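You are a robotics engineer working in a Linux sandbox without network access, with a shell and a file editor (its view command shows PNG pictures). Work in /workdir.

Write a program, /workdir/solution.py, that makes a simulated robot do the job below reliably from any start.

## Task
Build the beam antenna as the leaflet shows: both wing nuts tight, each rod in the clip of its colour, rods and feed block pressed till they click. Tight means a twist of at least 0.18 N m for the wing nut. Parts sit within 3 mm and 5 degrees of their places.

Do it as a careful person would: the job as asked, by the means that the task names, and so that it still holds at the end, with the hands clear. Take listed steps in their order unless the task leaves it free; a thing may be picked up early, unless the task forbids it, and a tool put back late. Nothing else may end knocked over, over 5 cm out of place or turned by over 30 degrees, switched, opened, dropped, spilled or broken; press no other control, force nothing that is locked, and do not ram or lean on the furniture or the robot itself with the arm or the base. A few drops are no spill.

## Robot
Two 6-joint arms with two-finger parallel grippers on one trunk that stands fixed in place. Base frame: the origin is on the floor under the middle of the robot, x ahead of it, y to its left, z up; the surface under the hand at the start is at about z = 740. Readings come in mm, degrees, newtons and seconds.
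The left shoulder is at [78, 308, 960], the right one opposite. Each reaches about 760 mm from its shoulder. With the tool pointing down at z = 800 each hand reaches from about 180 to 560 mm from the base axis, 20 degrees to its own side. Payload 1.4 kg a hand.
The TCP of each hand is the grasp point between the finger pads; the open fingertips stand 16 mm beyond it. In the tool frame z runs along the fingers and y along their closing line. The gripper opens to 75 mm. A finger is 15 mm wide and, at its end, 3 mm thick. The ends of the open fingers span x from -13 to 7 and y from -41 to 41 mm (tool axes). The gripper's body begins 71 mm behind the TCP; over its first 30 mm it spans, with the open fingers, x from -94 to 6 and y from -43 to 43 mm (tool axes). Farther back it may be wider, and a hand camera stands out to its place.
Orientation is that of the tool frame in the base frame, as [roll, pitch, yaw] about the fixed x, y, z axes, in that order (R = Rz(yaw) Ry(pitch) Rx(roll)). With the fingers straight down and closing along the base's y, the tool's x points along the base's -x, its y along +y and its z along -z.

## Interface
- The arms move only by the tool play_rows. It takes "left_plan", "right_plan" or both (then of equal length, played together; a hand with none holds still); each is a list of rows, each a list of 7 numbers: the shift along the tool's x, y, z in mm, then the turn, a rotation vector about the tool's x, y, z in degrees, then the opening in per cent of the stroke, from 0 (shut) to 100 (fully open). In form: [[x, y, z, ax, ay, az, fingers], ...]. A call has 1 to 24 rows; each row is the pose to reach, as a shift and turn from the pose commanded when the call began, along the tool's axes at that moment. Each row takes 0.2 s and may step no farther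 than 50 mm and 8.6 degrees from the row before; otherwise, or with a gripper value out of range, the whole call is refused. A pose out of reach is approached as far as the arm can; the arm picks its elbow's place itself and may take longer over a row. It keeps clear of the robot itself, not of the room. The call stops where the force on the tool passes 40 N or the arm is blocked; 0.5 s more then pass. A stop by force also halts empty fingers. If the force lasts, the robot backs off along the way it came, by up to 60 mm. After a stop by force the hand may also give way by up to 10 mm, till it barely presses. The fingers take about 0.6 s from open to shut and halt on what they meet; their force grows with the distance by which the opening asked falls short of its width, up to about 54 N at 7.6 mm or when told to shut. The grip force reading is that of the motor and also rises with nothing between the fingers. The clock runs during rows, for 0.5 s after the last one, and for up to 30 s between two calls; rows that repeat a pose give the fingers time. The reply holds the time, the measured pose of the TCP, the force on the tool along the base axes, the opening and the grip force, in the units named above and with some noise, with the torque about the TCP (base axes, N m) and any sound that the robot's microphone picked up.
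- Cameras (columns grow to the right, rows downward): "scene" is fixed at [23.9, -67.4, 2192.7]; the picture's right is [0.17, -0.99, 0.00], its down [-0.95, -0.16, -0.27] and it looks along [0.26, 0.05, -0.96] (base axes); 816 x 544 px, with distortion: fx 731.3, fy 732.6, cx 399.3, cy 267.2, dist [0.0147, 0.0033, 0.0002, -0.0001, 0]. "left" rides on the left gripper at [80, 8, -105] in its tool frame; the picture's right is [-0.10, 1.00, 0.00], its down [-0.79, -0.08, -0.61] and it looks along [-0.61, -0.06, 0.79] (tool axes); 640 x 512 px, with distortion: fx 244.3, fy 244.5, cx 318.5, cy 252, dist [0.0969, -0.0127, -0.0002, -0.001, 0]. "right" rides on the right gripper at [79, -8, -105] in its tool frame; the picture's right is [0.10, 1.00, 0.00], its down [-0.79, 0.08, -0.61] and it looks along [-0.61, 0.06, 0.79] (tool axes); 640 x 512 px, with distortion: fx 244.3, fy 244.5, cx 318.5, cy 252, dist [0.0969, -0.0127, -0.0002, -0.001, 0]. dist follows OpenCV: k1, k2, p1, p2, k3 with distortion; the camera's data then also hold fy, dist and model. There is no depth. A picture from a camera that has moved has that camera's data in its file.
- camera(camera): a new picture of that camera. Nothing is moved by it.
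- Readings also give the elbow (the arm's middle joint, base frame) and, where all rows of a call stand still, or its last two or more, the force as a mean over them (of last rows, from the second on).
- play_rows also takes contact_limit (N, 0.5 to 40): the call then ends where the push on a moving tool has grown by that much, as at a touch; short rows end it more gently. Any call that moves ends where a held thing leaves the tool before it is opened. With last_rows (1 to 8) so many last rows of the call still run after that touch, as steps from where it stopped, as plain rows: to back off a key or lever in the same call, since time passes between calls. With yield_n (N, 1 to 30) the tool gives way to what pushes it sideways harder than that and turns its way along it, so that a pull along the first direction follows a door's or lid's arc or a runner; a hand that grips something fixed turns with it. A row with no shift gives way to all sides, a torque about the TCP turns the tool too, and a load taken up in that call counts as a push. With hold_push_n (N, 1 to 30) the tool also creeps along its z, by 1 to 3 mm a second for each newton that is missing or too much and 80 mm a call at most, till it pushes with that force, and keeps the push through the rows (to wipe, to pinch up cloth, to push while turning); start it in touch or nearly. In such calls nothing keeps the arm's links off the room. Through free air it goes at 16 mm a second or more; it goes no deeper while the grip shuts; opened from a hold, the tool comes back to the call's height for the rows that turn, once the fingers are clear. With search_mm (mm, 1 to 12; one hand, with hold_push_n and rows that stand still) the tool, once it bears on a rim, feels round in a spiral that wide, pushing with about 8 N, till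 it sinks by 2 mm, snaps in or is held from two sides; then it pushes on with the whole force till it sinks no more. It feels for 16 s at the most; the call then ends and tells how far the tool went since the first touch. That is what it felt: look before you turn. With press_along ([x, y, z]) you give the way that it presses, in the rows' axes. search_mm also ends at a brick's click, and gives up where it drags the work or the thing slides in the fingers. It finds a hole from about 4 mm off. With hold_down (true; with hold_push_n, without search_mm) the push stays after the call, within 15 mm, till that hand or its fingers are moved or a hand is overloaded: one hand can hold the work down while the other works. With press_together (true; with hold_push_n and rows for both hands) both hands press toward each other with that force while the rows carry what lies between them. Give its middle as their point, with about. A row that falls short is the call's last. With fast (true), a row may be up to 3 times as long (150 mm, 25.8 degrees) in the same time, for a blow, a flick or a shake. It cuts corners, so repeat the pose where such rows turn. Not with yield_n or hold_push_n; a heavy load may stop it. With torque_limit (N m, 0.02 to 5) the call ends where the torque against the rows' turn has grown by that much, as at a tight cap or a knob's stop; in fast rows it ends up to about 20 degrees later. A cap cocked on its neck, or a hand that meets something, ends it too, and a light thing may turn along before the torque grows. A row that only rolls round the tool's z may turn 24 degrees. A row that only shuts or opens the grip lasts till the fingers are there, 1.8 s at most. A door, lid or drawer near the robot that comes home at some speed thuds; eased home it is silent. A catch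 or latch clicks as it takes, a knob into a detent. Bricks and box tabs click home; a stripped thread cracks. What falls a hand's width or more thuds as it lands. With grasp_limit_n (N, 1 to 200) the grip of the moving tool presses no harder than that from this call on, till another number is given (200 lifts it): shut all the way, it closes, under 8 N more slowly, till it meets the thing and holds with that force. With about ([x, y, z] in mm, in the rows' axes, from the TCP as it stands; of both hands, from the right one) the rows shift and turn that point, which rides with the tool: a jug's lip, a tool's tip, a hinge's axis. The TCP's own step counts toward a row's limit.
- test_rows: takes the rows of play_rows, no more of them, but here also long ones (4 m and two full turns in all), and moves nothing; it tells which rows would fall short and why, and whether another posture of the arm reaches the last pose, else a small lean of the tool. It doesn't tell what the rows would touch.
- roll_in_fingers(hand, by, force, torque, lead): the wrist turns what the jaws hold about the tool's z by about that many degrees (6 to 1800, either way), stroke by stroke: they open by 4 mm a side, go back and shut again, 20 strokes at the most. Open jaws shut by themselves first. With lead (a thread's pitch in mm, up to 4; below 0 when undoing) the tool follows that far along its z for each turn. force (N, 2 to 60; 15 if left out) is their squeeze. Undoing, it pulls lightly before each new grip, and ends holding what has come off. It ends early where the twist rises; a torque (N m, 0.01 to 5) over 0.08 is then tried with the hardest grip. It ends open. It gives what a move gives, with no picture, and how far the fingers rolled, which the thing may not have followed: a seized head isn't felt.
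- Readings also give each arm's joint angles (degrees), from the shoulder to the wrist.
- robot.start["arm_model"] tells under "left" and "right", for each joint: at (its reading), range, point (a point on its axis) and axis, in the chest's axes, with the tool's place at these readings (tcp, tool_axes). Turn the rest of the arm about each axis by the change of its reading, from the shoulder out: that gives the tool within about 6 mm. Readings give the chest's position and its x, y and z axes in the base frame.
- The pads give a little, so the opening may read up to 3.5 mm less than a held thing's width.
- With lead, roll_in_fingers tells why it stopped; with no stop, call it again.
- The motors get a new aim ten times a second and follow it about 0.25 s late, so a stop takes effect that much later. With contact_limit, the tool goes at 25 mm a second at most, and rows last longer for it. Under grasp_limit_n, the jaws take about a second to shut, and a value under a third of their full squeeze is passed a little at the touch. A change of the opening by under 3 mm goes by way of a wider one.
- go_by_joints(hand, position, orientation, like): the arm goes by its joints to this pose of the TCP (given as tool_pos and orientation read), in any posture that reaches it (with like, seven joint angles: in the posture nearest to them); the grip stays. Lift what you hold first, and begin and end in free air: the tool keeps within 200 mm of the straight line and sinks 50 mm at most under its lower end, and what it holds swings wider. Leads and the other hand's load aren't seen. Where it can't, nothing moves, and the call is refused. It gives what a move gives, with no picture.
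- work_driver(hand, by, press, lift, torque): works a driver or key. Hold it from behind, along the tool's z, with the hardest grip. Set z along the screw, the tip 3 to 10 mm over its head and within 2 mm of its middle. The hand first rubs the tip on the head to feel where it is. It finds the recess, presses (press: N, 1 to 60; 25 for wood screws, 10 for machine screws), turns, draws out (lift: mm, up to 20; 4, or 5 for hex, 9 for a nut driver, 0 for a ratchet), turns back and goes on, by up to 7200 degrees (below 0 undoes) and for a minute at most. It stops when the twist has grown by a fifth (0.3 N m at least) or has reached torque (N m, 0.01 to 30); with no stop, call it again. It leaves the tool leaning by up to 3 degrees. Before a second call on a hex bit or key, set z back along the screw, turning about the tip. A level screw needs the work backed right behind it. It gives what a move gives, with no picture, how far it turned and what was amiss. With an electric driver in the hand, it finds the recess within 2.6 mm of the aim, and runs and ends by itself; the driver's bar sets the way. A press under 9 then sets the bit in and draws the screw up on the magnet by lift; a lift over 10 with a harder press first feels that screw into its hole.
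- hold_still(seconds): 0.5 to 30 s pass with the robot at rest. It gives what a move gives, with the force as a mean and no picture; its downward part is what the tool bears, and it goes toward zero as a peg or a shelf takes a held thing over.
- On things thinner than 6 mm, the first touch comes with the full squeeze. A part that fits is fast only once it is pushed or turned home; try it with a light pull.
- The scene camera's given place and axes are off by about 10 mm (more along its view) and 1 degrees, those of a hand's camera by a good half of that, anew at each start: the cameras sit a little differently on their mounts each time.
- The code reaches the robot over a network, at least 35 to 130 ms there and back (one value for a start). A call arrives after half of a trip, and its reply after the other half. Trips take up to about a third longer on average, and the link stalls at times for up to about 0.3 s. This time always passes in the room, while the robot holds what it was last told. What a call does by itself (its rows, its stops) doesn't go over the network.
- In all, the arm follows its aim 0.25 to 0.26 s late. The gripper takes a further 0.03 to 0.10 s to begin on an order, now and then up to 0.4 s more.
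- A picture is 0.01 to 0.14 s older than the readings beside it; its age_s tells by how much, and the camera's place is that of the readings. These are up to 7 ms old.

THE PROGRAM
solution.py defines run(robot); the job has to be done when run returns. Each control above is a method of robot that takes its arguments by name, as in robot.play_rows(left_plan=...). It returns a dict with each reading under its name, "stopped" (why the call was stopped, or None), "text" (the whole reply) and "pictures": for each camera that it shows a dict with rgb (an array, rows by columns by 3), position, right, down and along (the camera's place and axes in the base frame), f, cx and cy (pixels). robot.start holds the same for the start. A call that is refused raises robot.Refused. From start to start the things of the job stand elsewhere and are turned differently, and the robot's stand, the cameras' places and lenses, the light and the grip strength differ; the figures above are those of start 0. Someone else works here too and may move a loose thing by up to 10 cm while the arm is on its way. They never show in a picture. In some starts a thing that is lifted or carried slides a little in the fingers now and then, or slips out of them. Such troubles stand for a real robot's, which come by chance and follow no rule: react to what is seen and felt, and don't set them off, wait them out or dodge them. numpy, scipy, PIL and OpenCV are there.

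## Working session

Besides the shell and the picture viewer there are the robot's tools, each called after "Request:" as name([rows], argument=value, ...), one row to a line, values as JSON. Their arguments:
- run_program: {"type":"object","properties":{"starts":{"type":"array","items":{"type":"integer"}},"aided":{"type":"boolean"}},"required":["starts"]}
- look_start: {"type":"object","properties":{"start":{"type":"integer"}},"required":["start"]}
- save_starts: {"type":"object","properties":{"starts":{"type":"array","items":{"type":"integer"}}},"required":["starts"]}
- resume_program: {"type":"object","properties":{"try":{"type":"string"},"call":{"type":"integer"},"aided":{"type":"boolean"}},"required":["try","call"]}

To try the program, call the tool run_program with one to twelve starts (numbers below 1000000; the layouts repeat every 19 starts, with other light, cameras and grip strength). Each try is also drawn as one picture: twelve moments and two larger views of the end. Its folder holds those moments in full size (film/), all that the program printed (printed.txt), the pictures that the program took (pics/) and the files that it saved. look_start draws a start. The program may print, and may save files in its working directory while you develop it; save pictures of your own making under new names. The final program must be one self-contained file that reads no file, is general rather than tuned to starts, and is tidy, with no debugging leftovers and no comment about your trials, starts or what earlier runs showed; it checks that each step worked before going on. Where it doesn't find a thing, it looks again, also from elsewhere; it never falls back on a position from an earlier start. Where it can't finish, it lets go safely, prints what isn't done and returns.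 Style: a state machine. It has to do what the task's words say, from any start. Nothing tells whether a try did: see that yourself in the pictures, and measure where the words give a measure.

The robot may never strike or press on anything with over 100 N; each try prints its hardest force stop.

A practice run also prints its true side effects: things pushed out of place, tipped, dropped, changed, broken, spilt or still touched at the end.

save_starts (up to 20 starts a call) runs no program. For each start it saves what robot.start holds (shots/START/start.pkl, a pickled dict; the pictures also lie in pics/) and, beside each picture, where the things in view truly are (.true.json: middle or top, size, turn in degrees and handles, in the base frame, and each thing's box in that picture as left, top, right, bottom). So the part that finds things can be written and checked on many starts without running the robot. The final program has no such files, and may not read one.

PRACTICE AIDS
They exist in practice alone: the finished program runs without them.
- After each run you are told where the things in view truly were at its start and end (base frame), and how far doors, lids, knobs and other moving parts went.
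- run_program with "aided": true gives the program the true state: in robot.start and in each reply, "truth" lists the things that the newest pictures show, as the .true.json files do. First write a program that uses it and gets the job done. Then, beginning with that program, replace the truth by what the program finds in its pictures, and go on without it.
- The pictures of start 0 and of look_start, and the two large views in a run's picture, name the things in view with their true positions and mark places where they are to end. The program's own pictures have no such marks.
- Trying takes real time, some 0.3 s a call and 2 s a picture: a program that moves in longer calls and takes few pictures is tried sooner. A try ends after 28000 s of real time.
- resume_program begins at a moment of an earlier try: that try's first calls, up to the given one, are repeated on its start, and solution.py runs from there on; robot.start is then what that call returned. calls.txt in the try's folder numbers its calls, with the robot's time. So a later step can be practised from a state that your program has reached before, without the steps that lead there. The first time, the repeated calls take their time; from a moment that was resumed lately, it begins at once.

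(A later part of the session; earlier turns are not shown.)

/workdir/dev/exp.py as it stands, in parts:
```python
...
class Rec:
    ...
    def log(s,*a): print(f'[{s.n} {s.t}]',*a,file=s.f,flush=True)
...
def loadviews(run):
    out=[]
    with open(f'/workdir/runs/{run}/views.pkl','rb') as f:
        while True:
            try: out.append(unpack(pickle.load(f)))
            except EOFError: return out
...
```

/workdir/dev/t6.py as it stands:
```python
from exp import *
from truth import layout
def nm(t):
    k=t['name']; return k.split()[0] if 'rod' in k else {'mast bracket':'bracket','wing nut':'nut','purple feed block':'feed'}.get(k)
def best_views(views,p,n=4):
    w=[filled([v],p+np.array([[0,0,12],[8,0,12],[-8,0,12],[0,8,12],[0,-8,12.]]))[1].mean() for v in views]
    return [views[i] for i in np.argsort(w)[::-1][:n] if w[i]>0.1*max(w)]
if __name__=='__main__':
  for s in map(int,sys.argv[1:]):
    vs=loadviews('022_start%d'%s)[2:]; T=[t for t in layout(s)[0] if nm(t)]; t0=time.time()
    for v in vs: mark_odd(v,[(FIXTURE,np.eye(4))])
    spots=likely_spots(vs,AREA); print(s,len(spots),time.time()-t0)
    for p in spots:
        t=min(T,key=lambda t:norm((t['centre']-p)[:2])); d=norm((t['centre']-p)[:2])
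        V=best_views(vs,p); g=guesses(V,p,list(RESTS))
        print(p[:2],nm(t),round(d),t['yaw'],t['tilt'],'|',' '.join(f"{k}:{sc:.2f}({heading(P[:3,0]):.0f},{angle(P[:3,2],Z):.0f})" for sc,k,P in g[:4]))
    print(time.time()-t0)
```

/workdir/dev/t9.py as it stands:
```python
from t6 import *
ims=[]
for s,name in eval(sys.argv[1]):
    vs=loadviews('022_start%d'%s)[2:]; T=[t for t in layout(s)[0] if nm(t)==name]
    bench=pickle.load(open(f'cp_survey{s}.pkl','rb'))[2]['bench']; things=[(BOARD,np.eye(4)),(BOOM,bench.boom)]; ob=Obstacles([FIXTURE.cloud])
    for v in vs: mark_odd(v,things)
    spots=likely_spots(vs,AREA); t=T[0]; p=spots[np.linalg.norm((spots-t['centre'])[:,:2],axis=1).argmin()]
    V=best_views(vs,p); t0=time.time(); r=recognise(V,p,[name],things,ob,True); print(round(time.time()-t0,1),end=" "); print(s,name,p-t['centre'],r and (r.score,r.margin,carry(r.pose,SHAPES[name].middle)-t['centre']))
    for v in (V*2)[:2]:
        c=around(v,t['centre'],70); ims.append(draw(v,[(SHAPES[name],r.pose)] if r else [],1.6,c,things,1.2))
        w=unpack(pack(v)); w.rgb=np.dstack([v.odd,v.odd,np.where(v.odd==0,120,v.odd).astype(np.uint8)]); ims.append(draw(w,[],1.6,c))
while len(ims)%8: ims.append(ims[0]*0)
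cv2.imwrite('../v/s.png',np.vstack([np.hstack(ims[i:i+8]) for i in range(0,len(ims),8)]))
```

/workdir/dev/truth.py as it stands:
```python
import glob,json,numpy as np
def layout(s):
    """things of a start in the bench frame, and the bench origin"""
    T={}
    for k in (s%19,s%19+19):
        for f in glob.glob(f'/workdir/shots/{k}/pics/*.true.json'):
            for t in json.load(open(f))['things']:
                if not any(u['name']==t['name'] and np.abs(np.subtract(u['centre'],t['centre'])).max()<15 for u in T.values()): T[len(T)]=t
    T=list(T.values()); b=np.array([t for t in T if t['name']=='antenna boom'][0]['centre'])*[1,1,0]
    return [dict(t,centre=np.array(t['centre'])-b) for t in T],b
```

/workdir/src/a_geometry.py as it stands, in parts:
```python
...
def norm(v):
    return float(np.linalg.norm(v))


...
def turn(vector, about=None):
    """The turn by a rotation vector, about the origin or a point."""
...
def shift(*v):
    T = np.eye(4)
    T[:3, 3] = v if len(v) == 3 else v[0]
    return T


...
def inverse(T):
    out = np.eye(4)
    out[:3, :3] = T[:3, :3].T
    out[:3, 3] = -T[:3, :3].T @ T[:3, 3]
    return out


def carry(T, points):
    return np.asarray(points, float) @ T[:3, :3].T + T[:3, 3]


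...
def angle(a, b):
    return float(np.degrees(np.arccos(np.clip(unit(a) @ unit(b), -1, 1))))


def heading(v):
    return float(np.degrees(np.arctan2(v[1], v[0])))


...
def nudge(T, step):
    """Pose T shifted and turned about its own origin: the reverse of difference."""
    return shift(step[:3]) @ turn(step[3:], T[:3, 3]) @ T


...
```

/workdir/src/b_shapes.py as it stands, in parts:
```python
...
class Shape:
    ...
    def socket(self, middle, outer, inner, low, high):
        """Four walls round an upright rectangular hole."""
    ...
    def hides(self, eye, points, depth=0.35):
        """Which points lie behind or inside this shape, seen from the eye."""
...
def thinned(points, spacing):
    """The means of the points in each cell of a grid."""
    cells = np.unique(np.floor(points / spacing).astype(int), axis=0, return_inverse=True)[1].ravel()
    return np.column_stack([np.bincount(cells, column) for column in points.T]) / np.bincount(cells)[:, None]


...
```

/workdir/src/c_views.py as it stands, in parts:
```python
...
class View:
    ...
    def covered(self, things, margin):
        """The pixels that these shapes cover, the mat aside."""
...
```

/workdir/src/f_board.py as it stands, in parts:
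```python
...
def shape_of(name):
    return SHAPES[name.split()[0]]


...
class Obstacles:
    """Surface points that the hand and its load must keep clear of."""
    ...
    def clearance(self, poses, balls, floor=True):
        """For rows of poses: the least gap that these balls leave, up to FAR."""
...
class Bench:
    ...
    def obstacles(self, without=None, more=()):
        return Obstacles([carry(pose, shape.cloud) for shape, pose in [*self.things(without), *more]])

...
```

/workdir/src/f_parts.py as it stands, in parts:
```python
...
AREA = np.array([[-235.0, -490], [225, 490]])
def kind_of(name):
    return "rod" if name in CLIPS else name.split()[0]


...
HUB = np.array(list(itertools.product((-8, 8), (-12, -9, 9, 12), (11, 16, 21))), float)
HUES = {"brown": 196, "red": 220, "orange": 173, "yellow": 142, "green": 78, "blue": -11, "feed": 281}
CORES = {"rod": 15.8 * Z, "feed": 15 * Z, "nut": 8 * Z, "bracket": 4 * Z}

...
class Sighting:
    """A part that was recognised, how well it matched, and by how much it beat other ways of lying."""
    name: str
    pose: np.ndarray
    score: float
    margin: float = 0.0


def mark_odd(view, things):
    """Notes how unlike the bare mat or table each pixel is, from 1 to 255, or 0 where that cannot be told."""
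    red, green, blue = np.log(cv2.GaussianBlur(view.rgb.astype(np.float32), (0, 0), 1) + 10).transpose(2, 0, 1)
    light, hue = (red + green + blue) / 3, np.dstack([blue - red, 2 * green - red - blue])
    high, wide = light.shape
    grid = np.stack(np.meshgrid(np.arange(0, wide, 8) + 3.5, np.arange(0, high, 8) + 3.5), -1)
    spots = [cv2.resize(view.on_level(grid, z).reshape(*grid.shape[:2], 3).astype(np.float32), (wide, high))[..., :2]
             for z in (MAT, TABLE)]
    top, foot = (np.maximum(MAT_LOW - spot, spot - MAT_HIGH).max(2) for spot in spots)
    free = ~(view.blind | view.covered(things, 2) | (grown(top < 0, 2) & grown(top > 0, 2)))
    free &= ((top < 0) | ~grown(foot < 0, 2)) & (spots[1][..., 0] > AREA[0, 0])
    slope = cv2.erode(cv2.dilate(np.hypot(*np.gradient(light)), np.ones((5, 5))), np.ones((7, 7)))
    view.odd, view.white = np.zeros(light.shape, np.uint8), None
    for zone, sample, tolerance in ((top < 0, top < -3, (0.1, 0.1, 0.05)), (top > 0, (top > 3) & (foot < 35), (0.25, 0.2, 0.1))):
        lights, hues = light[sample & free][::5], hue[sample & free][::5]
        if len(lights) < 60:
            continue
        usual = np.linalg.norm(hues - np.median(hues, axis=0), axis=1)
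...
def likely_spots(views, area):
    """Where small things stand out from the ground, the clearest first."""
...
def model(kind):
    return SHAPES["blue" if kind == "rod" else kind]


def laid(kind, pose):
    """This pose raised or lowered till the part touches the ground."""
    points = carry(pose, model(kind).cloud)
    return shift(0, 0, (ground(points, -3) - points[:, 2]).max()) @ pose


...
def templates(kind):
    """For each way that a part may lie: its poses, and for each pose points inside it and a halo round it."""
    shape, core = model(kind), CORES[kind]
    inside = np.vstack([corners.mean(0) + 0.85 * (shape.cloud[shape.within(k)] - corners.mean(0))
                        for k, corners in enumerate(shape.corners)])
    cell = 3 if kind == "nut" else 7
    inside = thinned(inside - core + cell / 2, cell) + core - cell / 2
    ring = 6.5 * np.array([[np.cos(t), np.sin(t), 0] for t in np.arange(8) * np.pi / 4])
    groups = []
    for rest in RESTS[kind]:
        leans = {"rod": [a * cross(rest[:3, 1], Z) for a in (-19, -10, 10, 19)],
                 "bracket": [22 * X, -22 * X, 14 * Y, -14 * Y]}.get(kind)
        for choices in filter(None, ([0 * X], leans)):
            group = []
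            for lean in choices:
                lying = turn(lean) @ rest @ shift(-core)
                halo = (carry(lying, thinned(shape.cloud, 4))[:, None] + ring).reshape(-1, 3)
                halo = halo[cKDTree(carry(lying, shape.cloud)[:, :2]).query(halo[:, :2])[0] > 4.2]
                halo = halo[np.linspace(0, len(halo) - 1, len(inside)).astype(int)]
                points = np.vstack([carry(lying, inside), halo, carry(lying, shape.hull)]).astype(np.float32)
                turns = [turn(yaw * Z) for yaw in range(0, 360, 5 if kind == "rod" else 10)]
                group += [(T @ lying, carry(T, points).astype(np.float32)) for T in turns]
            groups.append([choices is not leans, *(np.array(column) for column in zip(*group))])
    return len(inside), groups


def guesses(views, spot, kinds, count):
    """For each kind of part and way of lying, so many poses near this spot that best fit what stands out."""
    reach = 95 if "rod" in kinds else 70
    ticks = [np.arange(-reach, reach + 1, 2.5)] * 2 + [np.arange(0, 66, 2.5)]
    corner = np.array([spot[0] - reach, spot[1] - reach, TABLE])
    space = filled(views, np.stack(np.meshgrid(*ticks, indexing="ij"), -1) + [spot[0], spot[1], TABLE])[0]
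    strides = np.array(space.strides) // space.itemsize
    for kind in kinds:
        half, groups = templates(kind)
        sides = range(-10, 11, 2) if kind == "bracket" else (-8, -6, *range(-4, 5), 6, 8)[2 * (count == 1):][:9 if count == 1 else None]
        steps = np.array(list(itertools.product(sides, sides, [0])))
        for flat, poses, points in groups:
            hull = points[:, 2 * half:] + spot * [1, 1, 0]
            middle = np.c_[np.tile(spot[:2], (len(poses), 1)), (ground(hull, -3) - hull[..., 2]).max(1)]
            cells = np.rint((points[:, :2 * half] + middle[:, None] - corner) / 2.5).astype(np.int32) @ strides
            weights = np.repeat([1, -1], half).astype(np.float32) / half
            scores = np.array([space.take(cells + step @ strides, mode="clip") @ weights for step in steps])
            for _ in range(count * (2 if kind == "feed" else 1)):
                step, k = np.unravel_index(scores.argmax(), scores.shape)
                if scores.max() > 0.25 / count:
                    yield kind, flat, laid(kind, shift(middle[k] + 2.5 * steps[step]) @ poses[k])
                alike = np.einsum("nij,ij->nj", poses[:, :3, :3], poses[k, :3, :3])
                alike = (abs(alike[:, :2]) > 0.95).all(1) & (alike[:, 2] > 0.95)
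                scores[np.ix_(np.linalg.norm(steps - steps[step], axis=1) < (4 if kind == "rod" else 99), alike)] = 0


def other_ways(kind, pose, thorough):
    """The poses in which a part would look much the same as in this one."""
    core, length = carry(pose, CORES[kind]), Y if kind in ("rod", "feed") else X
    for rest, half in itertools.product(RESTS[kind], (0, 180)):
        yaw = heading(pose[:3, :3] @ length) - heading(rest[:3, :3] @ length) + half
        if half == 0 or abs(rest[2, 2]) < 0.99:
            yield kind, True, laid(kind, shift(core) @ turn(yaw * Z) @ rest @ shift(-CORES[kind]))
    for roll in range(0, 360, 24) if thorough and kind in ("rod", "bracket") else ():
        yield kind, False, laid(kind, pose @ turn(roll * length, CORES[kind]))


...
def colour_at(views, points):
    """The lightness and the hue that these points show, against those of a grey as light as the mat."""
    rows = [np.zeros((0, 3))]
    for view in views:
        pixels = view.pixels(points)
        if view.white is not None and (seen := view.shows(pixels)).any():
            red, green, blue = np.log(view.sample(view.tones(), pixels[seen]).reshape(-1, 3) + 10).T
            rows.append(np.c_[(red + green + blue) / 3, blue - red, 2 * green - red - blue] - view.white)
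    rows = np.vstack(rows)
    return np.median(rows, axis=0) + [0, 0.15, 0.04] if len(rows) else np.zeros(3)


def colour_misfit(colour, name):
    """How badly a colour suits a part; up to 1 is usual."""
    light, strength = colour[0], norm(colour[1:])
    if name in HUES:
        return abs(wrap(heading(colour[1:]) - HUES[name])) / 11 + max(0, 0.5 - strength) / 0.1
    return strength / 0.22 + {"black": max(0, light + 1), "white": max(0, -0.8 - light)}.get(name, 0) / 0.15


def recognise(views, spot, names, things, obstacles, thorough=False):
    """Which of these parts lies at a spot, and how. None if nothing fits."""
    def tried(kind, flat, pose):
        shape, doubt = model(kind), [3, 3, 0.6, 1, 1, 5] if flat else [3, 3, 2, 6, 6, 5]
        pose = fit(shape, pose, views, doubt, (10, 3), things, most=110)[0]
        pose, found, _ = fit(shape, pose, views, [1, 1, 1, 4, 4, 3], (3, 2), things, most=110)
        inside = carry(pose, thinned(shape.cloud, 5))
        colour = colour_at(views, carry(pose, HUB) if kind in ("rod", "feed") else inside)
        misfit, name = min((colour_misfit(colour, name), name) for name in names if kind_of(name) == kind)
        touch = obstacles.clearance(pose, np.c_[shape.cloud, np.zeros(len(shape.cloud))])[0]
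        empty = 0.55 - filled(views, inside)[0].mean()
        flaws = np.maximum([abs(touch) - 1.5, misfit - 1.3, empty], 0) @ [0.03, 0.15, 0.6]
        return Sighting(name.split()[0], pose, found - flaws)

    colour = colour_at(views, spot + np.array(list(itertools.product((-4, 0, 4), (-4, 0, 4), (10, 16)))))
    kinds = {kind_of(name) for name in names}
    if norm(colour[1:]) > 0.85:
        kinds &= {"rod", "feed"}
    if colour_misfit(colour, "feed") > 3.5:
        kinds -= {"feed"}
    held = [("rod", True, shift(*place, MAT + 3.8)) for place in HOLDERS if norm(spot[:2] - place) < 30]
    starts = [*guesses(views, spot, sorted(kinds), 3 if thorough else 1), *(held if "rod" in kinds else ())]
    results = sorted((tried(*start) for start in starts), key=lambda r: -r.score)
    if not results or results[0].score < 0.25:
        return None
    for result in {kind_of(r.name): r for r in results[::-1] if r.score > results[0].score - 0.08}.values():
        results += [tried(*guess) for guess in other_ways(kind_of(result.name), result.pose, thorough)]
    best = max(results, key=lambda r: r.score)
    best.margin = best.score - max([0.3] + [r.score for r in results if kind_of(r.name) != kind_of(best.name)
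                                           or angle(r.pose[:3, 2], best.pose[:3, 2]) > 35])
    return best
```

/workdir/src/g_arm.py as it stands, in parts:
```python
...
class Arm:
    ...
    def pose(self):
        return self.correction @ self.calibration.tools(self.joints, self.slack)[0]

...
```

```bash
cd /workdir; python - <<'E'
p='/workdir/src/f_parts.py'; s=open(p).read()
s=s.replace('''        touch = obstacles.clearance(pose, np.c_[shape.cloud, np.zeros(len(shape.cloud))])[0]
''','''        touch = min(pose[2, 3] - laid(kind, pose)[2, 3], obstacles.tree.query(inside, distance_upper_bound=20)[0].min())
''')
s=s.replace('''    for roll in range(0, 360, 24) if thorough and kind in ("rod", "bracket") else ():
        yield kind, False, laid(kind, pose @ turn(roll * length, CORES[kind]))
''','')
s=s.replace("def other_ways(kind, pose, thorough):","def other_ways(kind, pose):")
a=s.index("    for result in {kind_of(r.name)"); b=s.index("    best.margin")
s=s[:a]+'''    random, best = np.random.default_rng(0), results[0]
    for _ in range(3 if thorough else 1):
        close = sorted((r for r in results if r.score > best.score - 0.08), key=lambda r: r.score)
        for kind, result in {kind_of(r.name): r for r in close}.items():
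            results += [tried(*start) for start in other_ways(kind, result.pose)]
        for step in random.standard_normal((10 * thorough, 6)) * [6, 6, 0, 10, 10, 4]:
            near = sorted(results, key=lambda r: -r.score)[random.choice([0, 0, 0, 1, 2]) % len(results)]
            kind, core = kind_of(near.name), shift(CORES[kind_of(near.name)])
            results.append(tried(kind, False, laid(kind, nudge(near.pose @ core, step) @ inverse(core))))
        best = max(results, key=lambda r: r.score)
'''+s[b:]
s=s.replace('''sides = range(-10, 11, 2) if kind == "bracket" else (-8, -6, *range(-4, 5), 6, 8)[2 * (count == 1):][:9 if count == 1 else None]''','''sides = range(-10, 11, 2) if kind == "bracket" else range(-4, 5)''')
s=s.replace("3 if thorough else 1), *(held","2 if thorough else 1), *(held")
open(p,'w').write(s)
E
cd dev;  python t9.py "[(1,'white'),(2,'red'),(2,'feed'),(3,'white'),(3,'red'),(7,'black'),(8,'black'),(9,'orange'),(10,'white'),(15,'feed'),(15,'bracket'),(10,'red')]" | sed 's/np.float64//g'
```

```text
2.4 1 white [  3.  -6. -17.] ((0.6223581855147198), (0.11865330014523068), array([-0.02,  1.92,  0.03]))
2.1 2 red [ -3.   2. -12.] ((0.3085439011189355), (0.008543901118935493), array([3.44, 2.45, 0.01]))
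4.9 2 feed [  2.  -2. -10.] ((0.7755499865865343), (0.1859446488957044), array([ 0.6 ,  0.16, -0.33]))
4.1 3 white [  3.  -3. -16.] ((0.5586993206875843), (0.021171097966245167), array([-0.21, -0.06,  0.29]))
2.1 3 red [  4.  -3. -14.] ((0.6492456226170573), (0.11303306673698421), array([ 1.12, -0.29, -2.05]))
2.4 7 black [ -7.   4. -10.] ((0.6179650344806327), (0.07690594886778257), array([-0.32,  0.06, -1.19]))
3.2 8 black [ 14.  21. -16.] ((0.7029187225964912), (0.2153228638572095), array([-0.1 ,  0.13, -0.66]))
2.9 9 orange [  6.  11. -10.] ((0.5484858895150053), (0.24848588951500533), array([-0.34,  0.07, -0.11]))
2.2 10 white [  0.  -2. -10.] ((0.6169143192298449), (0.041734644530724285), array([ 0.15, -0.28,  0.25]))
4.0 15 feed [  0.  -1. -15.] ((0.7738492864386081), (0.3228960880524668), array([ 0.03,  0.04, -0.14]))
3.4 15 bracket [ -2.  -2. -13.] ((0.566448615415951), (0.049253473472355314), array([ 3.27, -0.07, -5.86]))
3.7 10 red [  8.  -2. -14.] ((0.6858352889005834), (0.15439804099921184), array([-0.02,  0.14, -0.62]))
```

```bash
cd /workdir/dev; cat > t13.py <<'E'
from t6 import *
s,name=2,'red'
vs=loadviews('022_start%d'%s)[2:]; t=[t for t in layout(s)[0] if nm(t)==name][0]; things=[(FIXTURE,np.eye(4))]
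for v in vs: mark_odd(v,things)
spots=likely_spots(vs,AREA); p=spots[np.linalg.norm((spots-t['centre'])[:,:2],axis=1).argmin()]; V=best_views(vs,p); S=model('rod')
print(t['centre'],t['yaw'],[v.note for v in V])
for k,flat,Q in guesses(V,p,['rod'],2):
    Q2=fit(S,Q,V,[3,3,2,6,6,5],(10,3),things,most=110)[0]; Q2,f,_=fit(S,Q2,V,[1,1,1,4,4,3],(3,2),things,most=110)
    print(flat,carry(Q,S.middle)-t['centre'],round(heading(Q[:3,1])),round(angle(Q[:3,2],Z)),'|',round(f,2),carry(Q2,S.middle)-t['centre'],round(heading(Q2[:3,1])),round(angle(Q2[:3,2],Z)),Q2[2,3]-laid('rod',Q2)[2,3])
E
python t13.py
```

```text
[ -61. -405.  764.] 164.0 [('right', 0), ('right', 1)]
True [-0.5  7.  -0.4] 0 0 | 0.32 [1.1  0.24 2.2 ] 0 11 1.254713709997759
True [ 4.5  4.5 -0.4] -20 0 | 0.3 [ 4.91  1.83 -0.29] -19 3 -0.28315257993938303
False [-4.77  7.06  0.62] -175 10 | 0.24 [-1.98  3.81 -1.79] 177 12 -2.774774577140306
False [1.27 7.06 0.62] -5 10 | 0.3 [-1.4   4.05 -0.76] -16 18 -8.017961459911817
True [-5.13  2.82 -2.6 ] -175 90 | 0.29 [-4.   -0.07  2.81] 178 84 4.417037321286102
True [ 3.06  5.55 -2.6 ] 160 90 | 0.26 [ 0.64  1.32 -2.13] 165 90 -6.264202982843926
False [-13.     5.3   12.32] 180 90 | 0.3 [-10.39   3.25  12.02] 171 87 3.0752338853155834
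False [1.8  6.28 7.61] 140 90 | 0.22 [-5.82  2.18  8.4 ] 143 84 -1.4363722110840627
True [ 2.   4.5 -0.4] -175 180 | 0.26 [ 1.63 -1.04  2.34] -174 173 1.050658365723507
True [ 4.5  7.  -0.4] 160 180 | 0.25 [ 4.01  2.66 -0.36] 165 178 -0.40309227832972283
False [-11.95   7.88  16.29] -140 161 | 0.32 [-6.61 10.37 15.52] -139 155 -5.247065852840251
False [-11.78   9.03  16.29] -160 161 | 0.19 [-9.12  5.12 18.2 ] -159 161 2.368968860731684
```

```bash
cd /workdir; python - <<'E'
p='/workdir/src/f_parts.py'; s=open(p).read()
s=s.replace('''    inside = thinned(inside - core + cell / 2, cell) + core - cell / 2
''','''    inside = thinned(inside - core + cell / 2, cell) + core - cell / 2
    if kind == "rod":
        inside = np.vstack([inside[abs(inside[:, 1]) < 14][::2], core + np.outer(np.r_[-65:-17:3, 20:66:3], Y)])
''')
open(p,'w').write(s)
E
cd dev; python t13.py | head -4;  python t8.py a 0 1 2 3 5 6 > ../v/a.txt & cd /workdir/dev; python t8.py b 7 8 9 10 15 17 > ../v/b.txt; wait; cat ../v/a.txt ../v/b.txt
```

```text
[ -61. -405.  764.] 164.0 [('right', 0), ('right', 1)]
True [ 2.   9.5 -0.4] -105 0 | 0.5 [ 2.67  7.99 -1.13] -108 3 -1.117861606438396
True [-3.  -8.  -0.4] 75 0 | 0.75 [ 0.07 -0.06 -0.74] 74 1 -0.506561534298271
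False [-0.81 -1.16  0.62] 65 10 | 0.75 [ 0.3  -0.49 -1.27] 73 2 -1.2273001374235264
0 17 fee0.78/0.31 ora0.74/0.19 red0.71/0.21 bla0.71/0.19 whi0.63/0.14 blu0.72/0.16 bra0.76/0.32 gre0.66/0.24 nut0.70/0.26 yel0.65/0.12 nut0.68/0.24 
   MISS brown FALSE [2 brown 0.40/0.01 brown 10 2] [13 nut 0.33/0.03 red 111 178] [15 bracket 0.37/0.07 orange 227 167] [16 nut 0.41/0.07 brown 59 8]
1 17 ora0.64/0.26 red0.69/0.11 fee0.76/0.19 yel0.65/0.20 nut0.70/0.31 bra0.74/0.16 blu0.83/0.29 nut0.67/0.37 bro0.72/0.17 gre0.74/0.35 bla0.62/0.21 
   MISS white FALSE [6 white 0.56/0.05 white 5 167] [15 nut 0.37/0.02 yellow 97 52] [21 bracket 0.34/0.04 green 129 91] [22 white 0.27/-0.03 yellow 123 90] [31 bracket 0.41/0.05 orange 125 153] [33 bracket 0.30/0.00 feed 80 171] [35 bracket 0.29/-0.01 feed 81 167]
2 23 blu0.67/0.24 gre0.68/0.28 bro0.68/0.14 red0.75/0.11 whi0.59/0.11 bra0.72/0.23 nut0.65/0.23 ora0.68/0.08 nut0.61/0.31 yel0.77/0.30 bla0.66/0.25 
   MISS feed FALSE [0 feed 0.39/0.04 feed 4 90] [12 bracket 0.28/-0.02 black 49 93] [13 bracket 0.59/0.29 nut 82 113] [16 nut 0.35/0.05 blue 133 51] [18 nut 0.35/0.04 nut 88 86] [24 white 0.31/0.01 blue 134 167] [25 bracket 0.32/0.02 brown 138 84] [26 bracket 0.30/0.00 brown 140 92] [31 nut 0.25/-0.05 bracket 107 2] [38 bracket 0.32/0.02 green 126 87]
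3 22 ora0.58/0.11 yel0.69/0.25 bro0.64/0.16 fee0.75/0.30 gre0.62/0.18 nut0.73/0.04 blu0.67/0.21 bra0.70/0.30 nut0.64/0.30 bla0.62/0.20 
   MISS white red FALSE [5 red 0.62/0.09 red 4 4] [6 white 0.46/0.03 white 14 5] [12 black 0.44/0.03 bracket 116 176] [13 nut 0.35/0.01 white 69 3] [21 nut 0.41/0.07 nut 78 0] [22 white 0.44/0.09 bracket 93 93] [23 nut 0.31/0.01 blue 74 5] [26 nut 0.42/0.00 nut 89 109] [30 nut 0.45/0.01 blue 74 51] [31 nut 0.30/0.00 blue 74 5] [32 nut 0.32/0.02 brown 79 177] [36 bracket 0.33/0.03 black 142 152]
5 20 ora0.66/0.32 blu0.73/0.18 red0.80/0.15 bra0.71/0.22 fee0.85/0.33 whi0.59/0.02 bro0.66/0.23 yel0.74/0.25 nut0.67/0.29 bla0.64/0.22 gre0.74/0.36 nut0.67/0.31 
   MISS FALSE [14 bracket 0.34/0.04 green 258 167] [18 bracket 0.49/0.19 nut 65 110] [21 nut 0.64/0.20 nut 125 110] [23 bracket 0.55/0.25 nut 78 109] [33 nut 0.36/0.06 white 45 5] [34 bracket 0.43/0.06 black 89 146]
6 22 bro0.73/0.20 ora0.69/0.19 blu0.71/0.22 whi0.59/0.12 fee0.78/0.31 yel0.71/0.28 bla0.70/0.17 gre0.71/0.24 red0.72/0.10 bra0.79/0.29 nut0.71/0.31 nut0.75/0.34 
   MISS FALSE [13 bracket 0.45/0.11 blue 170 89] [17 white 0.36/0.01 nut 90 2] [20 bracket 0.36/0.06 green 167 167] [22 white 0.54/0.08 bracket 104 92] [23 bracket 0.27/-0.03 nut 111 147] [26 bracket 0.43/0.02 yellow 121 2] [27 nut 0.29/-0.01 blue 77 116] [33 orange 0.29/-0.01 brown 188 152]
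7 24 ora0.71/0.26 whi0.56/0.04 red0.63/0.26 blu0.68/0.15 bra0.70/0.16 bro0.62/0.09 fee0.38/0.03 nut0.57/0.15 bla0.61/0.12 yel0.66/0.16 nut0.58/0.28 yel0.65/0.06 gre0.72/0.26 
   MISS FALSE [18 nut 0.42/0.07 nut 71 1] [19 nut 0.31/0.01 nut 63 49] [23 bracket 0.39/0.09 bracket 106 107] [29 nut 0.33/0.03 feed 62 114] [33 bracket 0.33/0.03 feed 90 168] [34 orange 0.27/-0.03 feed 166 172] [35 nut 0.33/0.03 feed 62 120] [36 white 0.28/-0.02 brown 237 88]
8 18 fee0.73/0.25 ora0.71/0.32 blu0.70/0.16 nut0.69/0.32 gre0.68/0.17 bra0.73/0.28 nut0.63/0.33 red0.71/0.11 bro0.73/0.23 yel0.63/0.14 
   MISS black white FALSE [3 white 0.59/0.02 white 4 3] [9 yellow 0.45/0.01 yellow 11 2] [14 nut 0.36/0.04 yellow 54 1] [17 bracket 0.29/-0.01 orange 203 168] [18 nut 0.46/0.01 blue 75 4] [20 white 0.35/0.05 nut 70 92] [21 bracket 0.30/0.00 brown 130 89] [27 bracket 0.41/0.01 black 141 168] [29 bracket 0.36/0.06 black 141 168] [31 bracket 0.34/0.03 black 52 143] [32 bracket 0.42/0.00 nut 193 2]
9 20 fee0.70/0.32 whi0.47/0.08 bro0.70/0.22 bla0.70/0.14 yel0.71/0.15 blu0.65/0.24 bra0.78/0.13 gre0.69/0.19 red0.72/0.11 nut0.68/0.27 nut0.63/0.26 
   MISS orange FALSE [12 nut 0.52/0.07 orange 56 4] [13 nut 0.27/-0.03 blue 119 50] [16 white 0.64/0.06 orange 5 92] [17 bracket 0.35/0.05 black 166 166] [21 nut 0.34/0.01 nut 102 113] [22 nut 0.44/0.08 blue 130 1] [23 bracket 0.29/-0.01 black 134 1] [25 nut 0.33/0.03 blue 80 114] [26 bracket 0.27/-0.03 green 137 166] [29 nut 0.35/0.05 nut 106 3] [35 nut 0.29/-0.01 blue 43 1]
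10 20 blu0.59/0.18 ora0.72/0.27 bla0.63/0.22 fee0.74/0.24 bro0.64/0.19 nut0.68/0.30 red0.55/0.04 gre0.70/0.30 yel0.63/0.11 bra0.70/0.18 nut0.64/0.30 
   MISS white FALSE [10 white 0.48/0.01 white 13 165] [13 nut 0.44/0.02 red 62 112] [15 nut 0.29/-0.01 feed 100 176] [18 bracket 0.31/0.01 brown 151 168] [19 nut 0.43/0.05 nut 63 1] [23 nut 0.48/0.05 nut 43 50] [28 nut 0.29/-0.01 black 84 50] [29 bracket 0.40/0.01 green 132 149]
15 20 gre0.60/0.15 yel0.71/0.12 ora0.62/0.17 bla0.55/0.14 blu0.71/0.23 fee0.39/0.03 red0.70/0.30 whi0.58/0.01 nut0.66/0.31 nut0.62/0.32 bro0.63/0.17 
   MISS bracket FALSE [8 bracket 0.46/0.01 bracket 161 89] [12 bracket 0.51/0.08 bracket 4 149] [14 bracket 0.29/-0.01 black 234 168] [18 bracket 0.40/0.10 feed 102 67] [20 nut 0.52/0.16 feed 76 113] [21 bracket 0.27/-0.03 black 193 167] [22 bracket 0.39/0.09 nut 77 66] [24 nut 0.39/0.04 nut 68 113] [25 nut 0.36/0.03 nut 103 51] [27 nut 0.31/0.01 black 167 1] [34 bracket 0.51/0.09 nut 147 137]
17 32 whi0.55/0.17 ora0.66/0.26 fee0.73/0.30 gre0.73/0.24 yel0.73/0.25 nut0.62/0.23 red0.60/0.14 bra0.67/0.24 blu0.60/0.06 nut0.67/0.34 
   MISS black brown FALSE [5 brown 0.48/0.07 brown 9 4] [11 black 0.48/0.02 black 10 3] [14 nut 0.32/0.02 red 153 3] [16 nut 0.40/0.01 black 73 3] [18 bracket 0.36/0.03 black 136 91] [19 bracket 0.36/0.05 orange 209 167] [24 white 0.30/-0.00 red 109 93] [25 bracket 0.42/0.00 black 11 117] [28 nut 0.31/0.01 brown 79 177] [29 bracket 0.41/0.08 orange 184 156] [30 nut 0.41/0.02 brown 75 44] [31 bracket 0.32/0.01 black 100 170] [34 bracket 0.35/0.05 blue 85 153] [35 bracket 0.33/0.03 blue 93 165] [36 bracket 0.37/0.05 red 97 167] [38 bracket 0.33/0.01 red 130 165] [40 nut 0.33/0.00 blue 127 173]
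```

```bash
cd /workdir; python - <<'E'
p='/workdir/src/f_parts.py'; s=open(p).read()
s=s.replace("inside[abs(inside[:, 1]) < 14][::2]","inside[abs(inside[:, 1]) < 14]")
s=s.replace("""for step in steps])
""","""for step in steps])
            scores -= (0.004 if kind == "bracket" else 0.015) * np.linalg.norm(steps, axis=1)[:, None]
""")
s=s.replace('''        shape, doubt = model(kind), [3, 3, 0.6, 1, 1, 5] if flat else [3, 3, 2, 6, 6, 5]
        pose = fit(shape, pose, views, doubt, (10, 3), things, most=110)[0]
        pose, found, _ = fit(shape, pose, views, [1, 1, 1, 4, 4, 3], (3, 2), things, most=110)
        inside = carry(pose, thinned(shape.cloud, 5))
        colour = colour_at(views, carry(pose, HUB) if kind in ("rod", "feed") else inside)
        misfit, name = min((colour_misfit(colour, name), name) for name in names if kind_of(name) == kind)
''','''        doubt = [3, 3, 0.6, 1, 1, 5] if flat else [3, 3, 2, 6, 6, 5]
        pose = fit(model(kind), pose, views, doubt, (10, 3), things, most=110)[0]
        inside = carry(pose, thinned(model(kind).cloud, 5))
        colour = colour_at(views, carry(pose, HUB) if kind in ("rod", "feed") else inside)
        misfit, name = min((colour_misfit(colour, name), name) for name in names if kind_of(name) == kind)
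        pose, found, _ = fit(shape_of(name), pose, views, [1, 1, 1, 4, 4, 3], (3, 2), things, most=110)
''')
s=s.replace('''    rows = np.vstack(rows)
    return np.median(rows, axis=0) + [0, 0.15, 0.04] if len(rows) else np.zeros(3)''','''    rows = np.vstack(rows)
    if not len(rows):
        return np.zeros(3)
    unbleached = rows[rows[:, 3] <= max(np.log(245), np.percentile(rows[:, 3], 25))]
    return np.median(unbleached[:, :3], axis=0) + [0, 0.15, 0.04]''')
s=s.replace("rows = [np.zeros((0, 3))]","rows = [np.zeros((0, 4))]")
s=s.replace("rows.append(np.c_[(red + green + blue) / 3, blue - red, 2 * green - red - blue] - view.white)","tint = np.c_[(red + green + blue) / 3, blue - red, 2 * green - red - blue] - view.white\n            rows.append(np.c_[tint, np.maximum(red, blue)])")
s=s.replace("max(0, 0.5 - strength) / 0.1","max(0, 0.42 - strength) / 0.08")
s=s.replace('''def mark_odd(view, things):''','''def mark_odd(view, bench):''')
s=s.replace('''    free = ~(view.blind | view.covered(things, 2) |''','''    view.blind = view.blind | view.covered([(bench.assembly, bench.boom)], 2)
    free = ~(view.blind | view.covered([(BOARD, np.eye(4))], 2) |''')
s=s.replace('''    margin: float = 0.0
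''','''    margin: float = 0.0

    @property
    def sure(self):
        return self.score > 0.58 and self.margin > 0.08
''')
s+='''

def find_parts(views, names, bench, area=AREA):
    """Looks for these parts in the pictures.

    Gives the best sighting of each that was seen, and the spots where something else or nothing certain lies.
    """
    things = [item for item in bench.things() if not any(item[1] is bench.loose.get(name) for name in names)]
    obstacles = Obstacles([carry(pose, shape.cloud) for shape, pose in things])
    for view in views:
        if view.odd is None:
            mark_odd(view, bench)
    holders = [np.array([*place, MAT]) for place in HOLDERS if (area[0] < place).all() and (place < area[1]).all()]
    spots, sightings, doubtful, wanted = list(likely_spots(views, area)), [], [], list(names)
    spots[len(names):len(names)] = holders

    def explained(spot):
        return any(np.linalg.norm((carry(pose, shape.cloud) - spot)[:, :2], axis=1).min() < 8 for shape, pose in things[2:])

    for thorough, queue in ((False, spots), (True, doubtful)):
        for spot in list(queue[:len(wanted) + 4] if thorough else queue[:2 * len(names) + 20]):
            if not wanted or explained(spot):
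                continue
            seen = recognise(best_views(views, spot), spot, wanted, things, obstacles, thorough)
            if seen and seen.sure:
                wanted.remove(next(name for name in wanted if name.split()[0] == seen.name))
                things.append((SHAPES[seen.name], seen.pose))
            elif not thorough and (seen or not any(spot is holder for holder in holders)):
                doubtful.append(spot)
            sightings += [seen] * bool(seen)
    found = {}
    for seen in sorted(sightings, key=lambda r: -r.score - r.sure):
        free = [name for name in names if name.split()[0] == seen.name and name not in found]
        core = carry(seen.pose, CORES[kind_of(seen.name)])
        if free and all(norm(core - carry(r.pose, CORES[kind_of(r.name)])) > 16 for r in found.values()):
            found[free[0]] = seen
    return found, [spot for spot in doubtful if not explained(spot)]
'''
open(p,'w').write(s)
E
cd dev; cat > t8.py <<'E'
from t6 import *
NAMES=['bracket','nut 1','nut 2','feed',*CLIPS]
for s in map(int,sys.argv[1:]):
    vs=loadviews('022_start%d'%s)[2:]; T=[t for t in layout(s)[0] if nm(t)]; t0=time.time()
    for v in vs: v.odd=None
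    bench=pickle.load(open(f'cp_survey{s}.pkl','rb'))[2]['bench']
    found,left=find_parts(vs,NAMES,bench); out=[]
    for n in NAMES:
        r=found.get(n)
        if r is None: out.append(n+':MISS'); continue
        d,t=min(((norm(carry(r.pose,shape_of(n).middle)-t['centre']),t['tilt']) for t in T if nm(t)==r.name))
        if not r.sure or d>1.7 or abs(t-angle(r.pose[:3,2],Z))>4: out.append(f"{n}:{r.score:.2f}/{r.margin:.2f} d{d:.1f} t{t:.0f}/{angle(r.pose[:3,2],Z):.0f}")
    print(s,round(time.time()-t0),len(left),' | '.join(out),flush=True)
E
python t8.py 0 1 2 3 5 6 > ../v/a.txt & python t8.py 7 8 9 10 15 17 > ../v/b.txt; wait; cat ../v/a.txt ../v/b.txt
```

```text
0 16 13 
1 15 14 white:0.60/0.15 d1.6 t19/163
2 32 15 orange:0.70/0.08 d0.5 t90/88
3 23 16 nut 2:0.75/0.06 d1.5 t0/178 | red:0.65/0.13 d2.2 t12/12
5 12 0 
6 11 0 
7 34 21 nut 2:0.57/0.16 d0.6 t0/3 | black:0.60/0.06 d1.1 t90/89 | white:0.60/0.08 d0.9 t0/4
8 23 17 feed:0.73/0.25 d0.3 t0/4 | black:MISS
9 24 17 
10 19 17 
15 25 21 bracket:0.58/0.18 d151.9 t27/89
17 19 18 blue:0.61/0.07 d0.9 t0/3
```

```bash
cd /workdir; python - <<'E'
p='/workdir/src/f_parts.py'; s=open(p).read()
s=s.replace('''        flaws = np.maximum([abs(touch) - 1.5, misfit - 1.3, empty], 0) @ [0.03, 0.15, 0.6]
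''','''        flaws = np.maximum([abs(touch) - 1.5, misfit - 1.3, empty], 0) @ [0.03, 0.15, 0.6]
        flaws += RARITY[kind][np.searchsorted((40, 135), angle(pose[:3, 2], Z))]
        if name == "white":
            flaws += 0.1 * ends_swapped(views, pose)
''')
s=s.replace('''def recognise(''','''def ends_swapped(views, pose):
    """Whether the white rod's purple socket shows where this pose has its plug, or white where it has the socket."""
    rim = np.array([(x, y, 0) for x in (-6, 6) for y in range(-6, 7, 3)], float)
    wrong = []
    for view, (points, purple) in itertools.product(views, ((rim + 31.8 * Z, True), (rim * [0.8, 0.8, 1], False))):
        points = points[~SHAPES["white"].hides(carry(inverse(pose), view.pose[:3, 3]), points)]
        if len(points) > 4 and (colour := colour_at([view], carry(pose, points))).any():
            wrong.append((colour[2] < -0.25) != purple)
    return np.mean(wrong) if wrong else 0.5


def recognise(''')
s=s.replace("CORES = {",'RARITY = {"rod": (0, 0.01, 0.03), "feed": (0, 0.02, 0.05), "nut": (0, 0.02, 0.08), "bracket": (0, 0.1, 0.05)}\nCORES = {')
s=s.replace('''    def explained(spot):
        return any(np.linalg.norm((carry(pose, shape.cloud) - spot)[:, :2], axis=1).min() < 8 for shape, pose in things[2:])
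''','''    def explained(spot):
        whole = not any(spot is holder for holder in holders)
        return any(np.linalg.norm((carry(pose, shape.cloud if whole else [shape.middle]) - spot)[:, :2], axis=1).min() < 8
                   for shape, pose in things[2:])
''')
open(p,'w').write(s)
E
cd dev; python t8.py 1 2 3 5 > ../v/a.txt & cd /workdir/dev; python t8.py 7 8 10 15 > ../v/b.txt; wait; cat ../v/a.txt ../v/b.txt
```

```text
1 17 15 white:0.44/0.02 d3.6 t19/178
2 20 15 orange:0.69/0.08 d0.5 t90/88
3 22 16 nut 2:0.70/0.04 d1.4 t0/2 | red:0.65/0.16 d2.2 t12/12
5 12 0 
7 29 21 nut 2:0.57/0.18 d0.6 t0/3 | black:0.59/0.06 d1.1 t90/89
8 21 17 feed:0.73/0.30 d0.3 t0/4 | black:MISS
10 20 17 
15 21 20 
```

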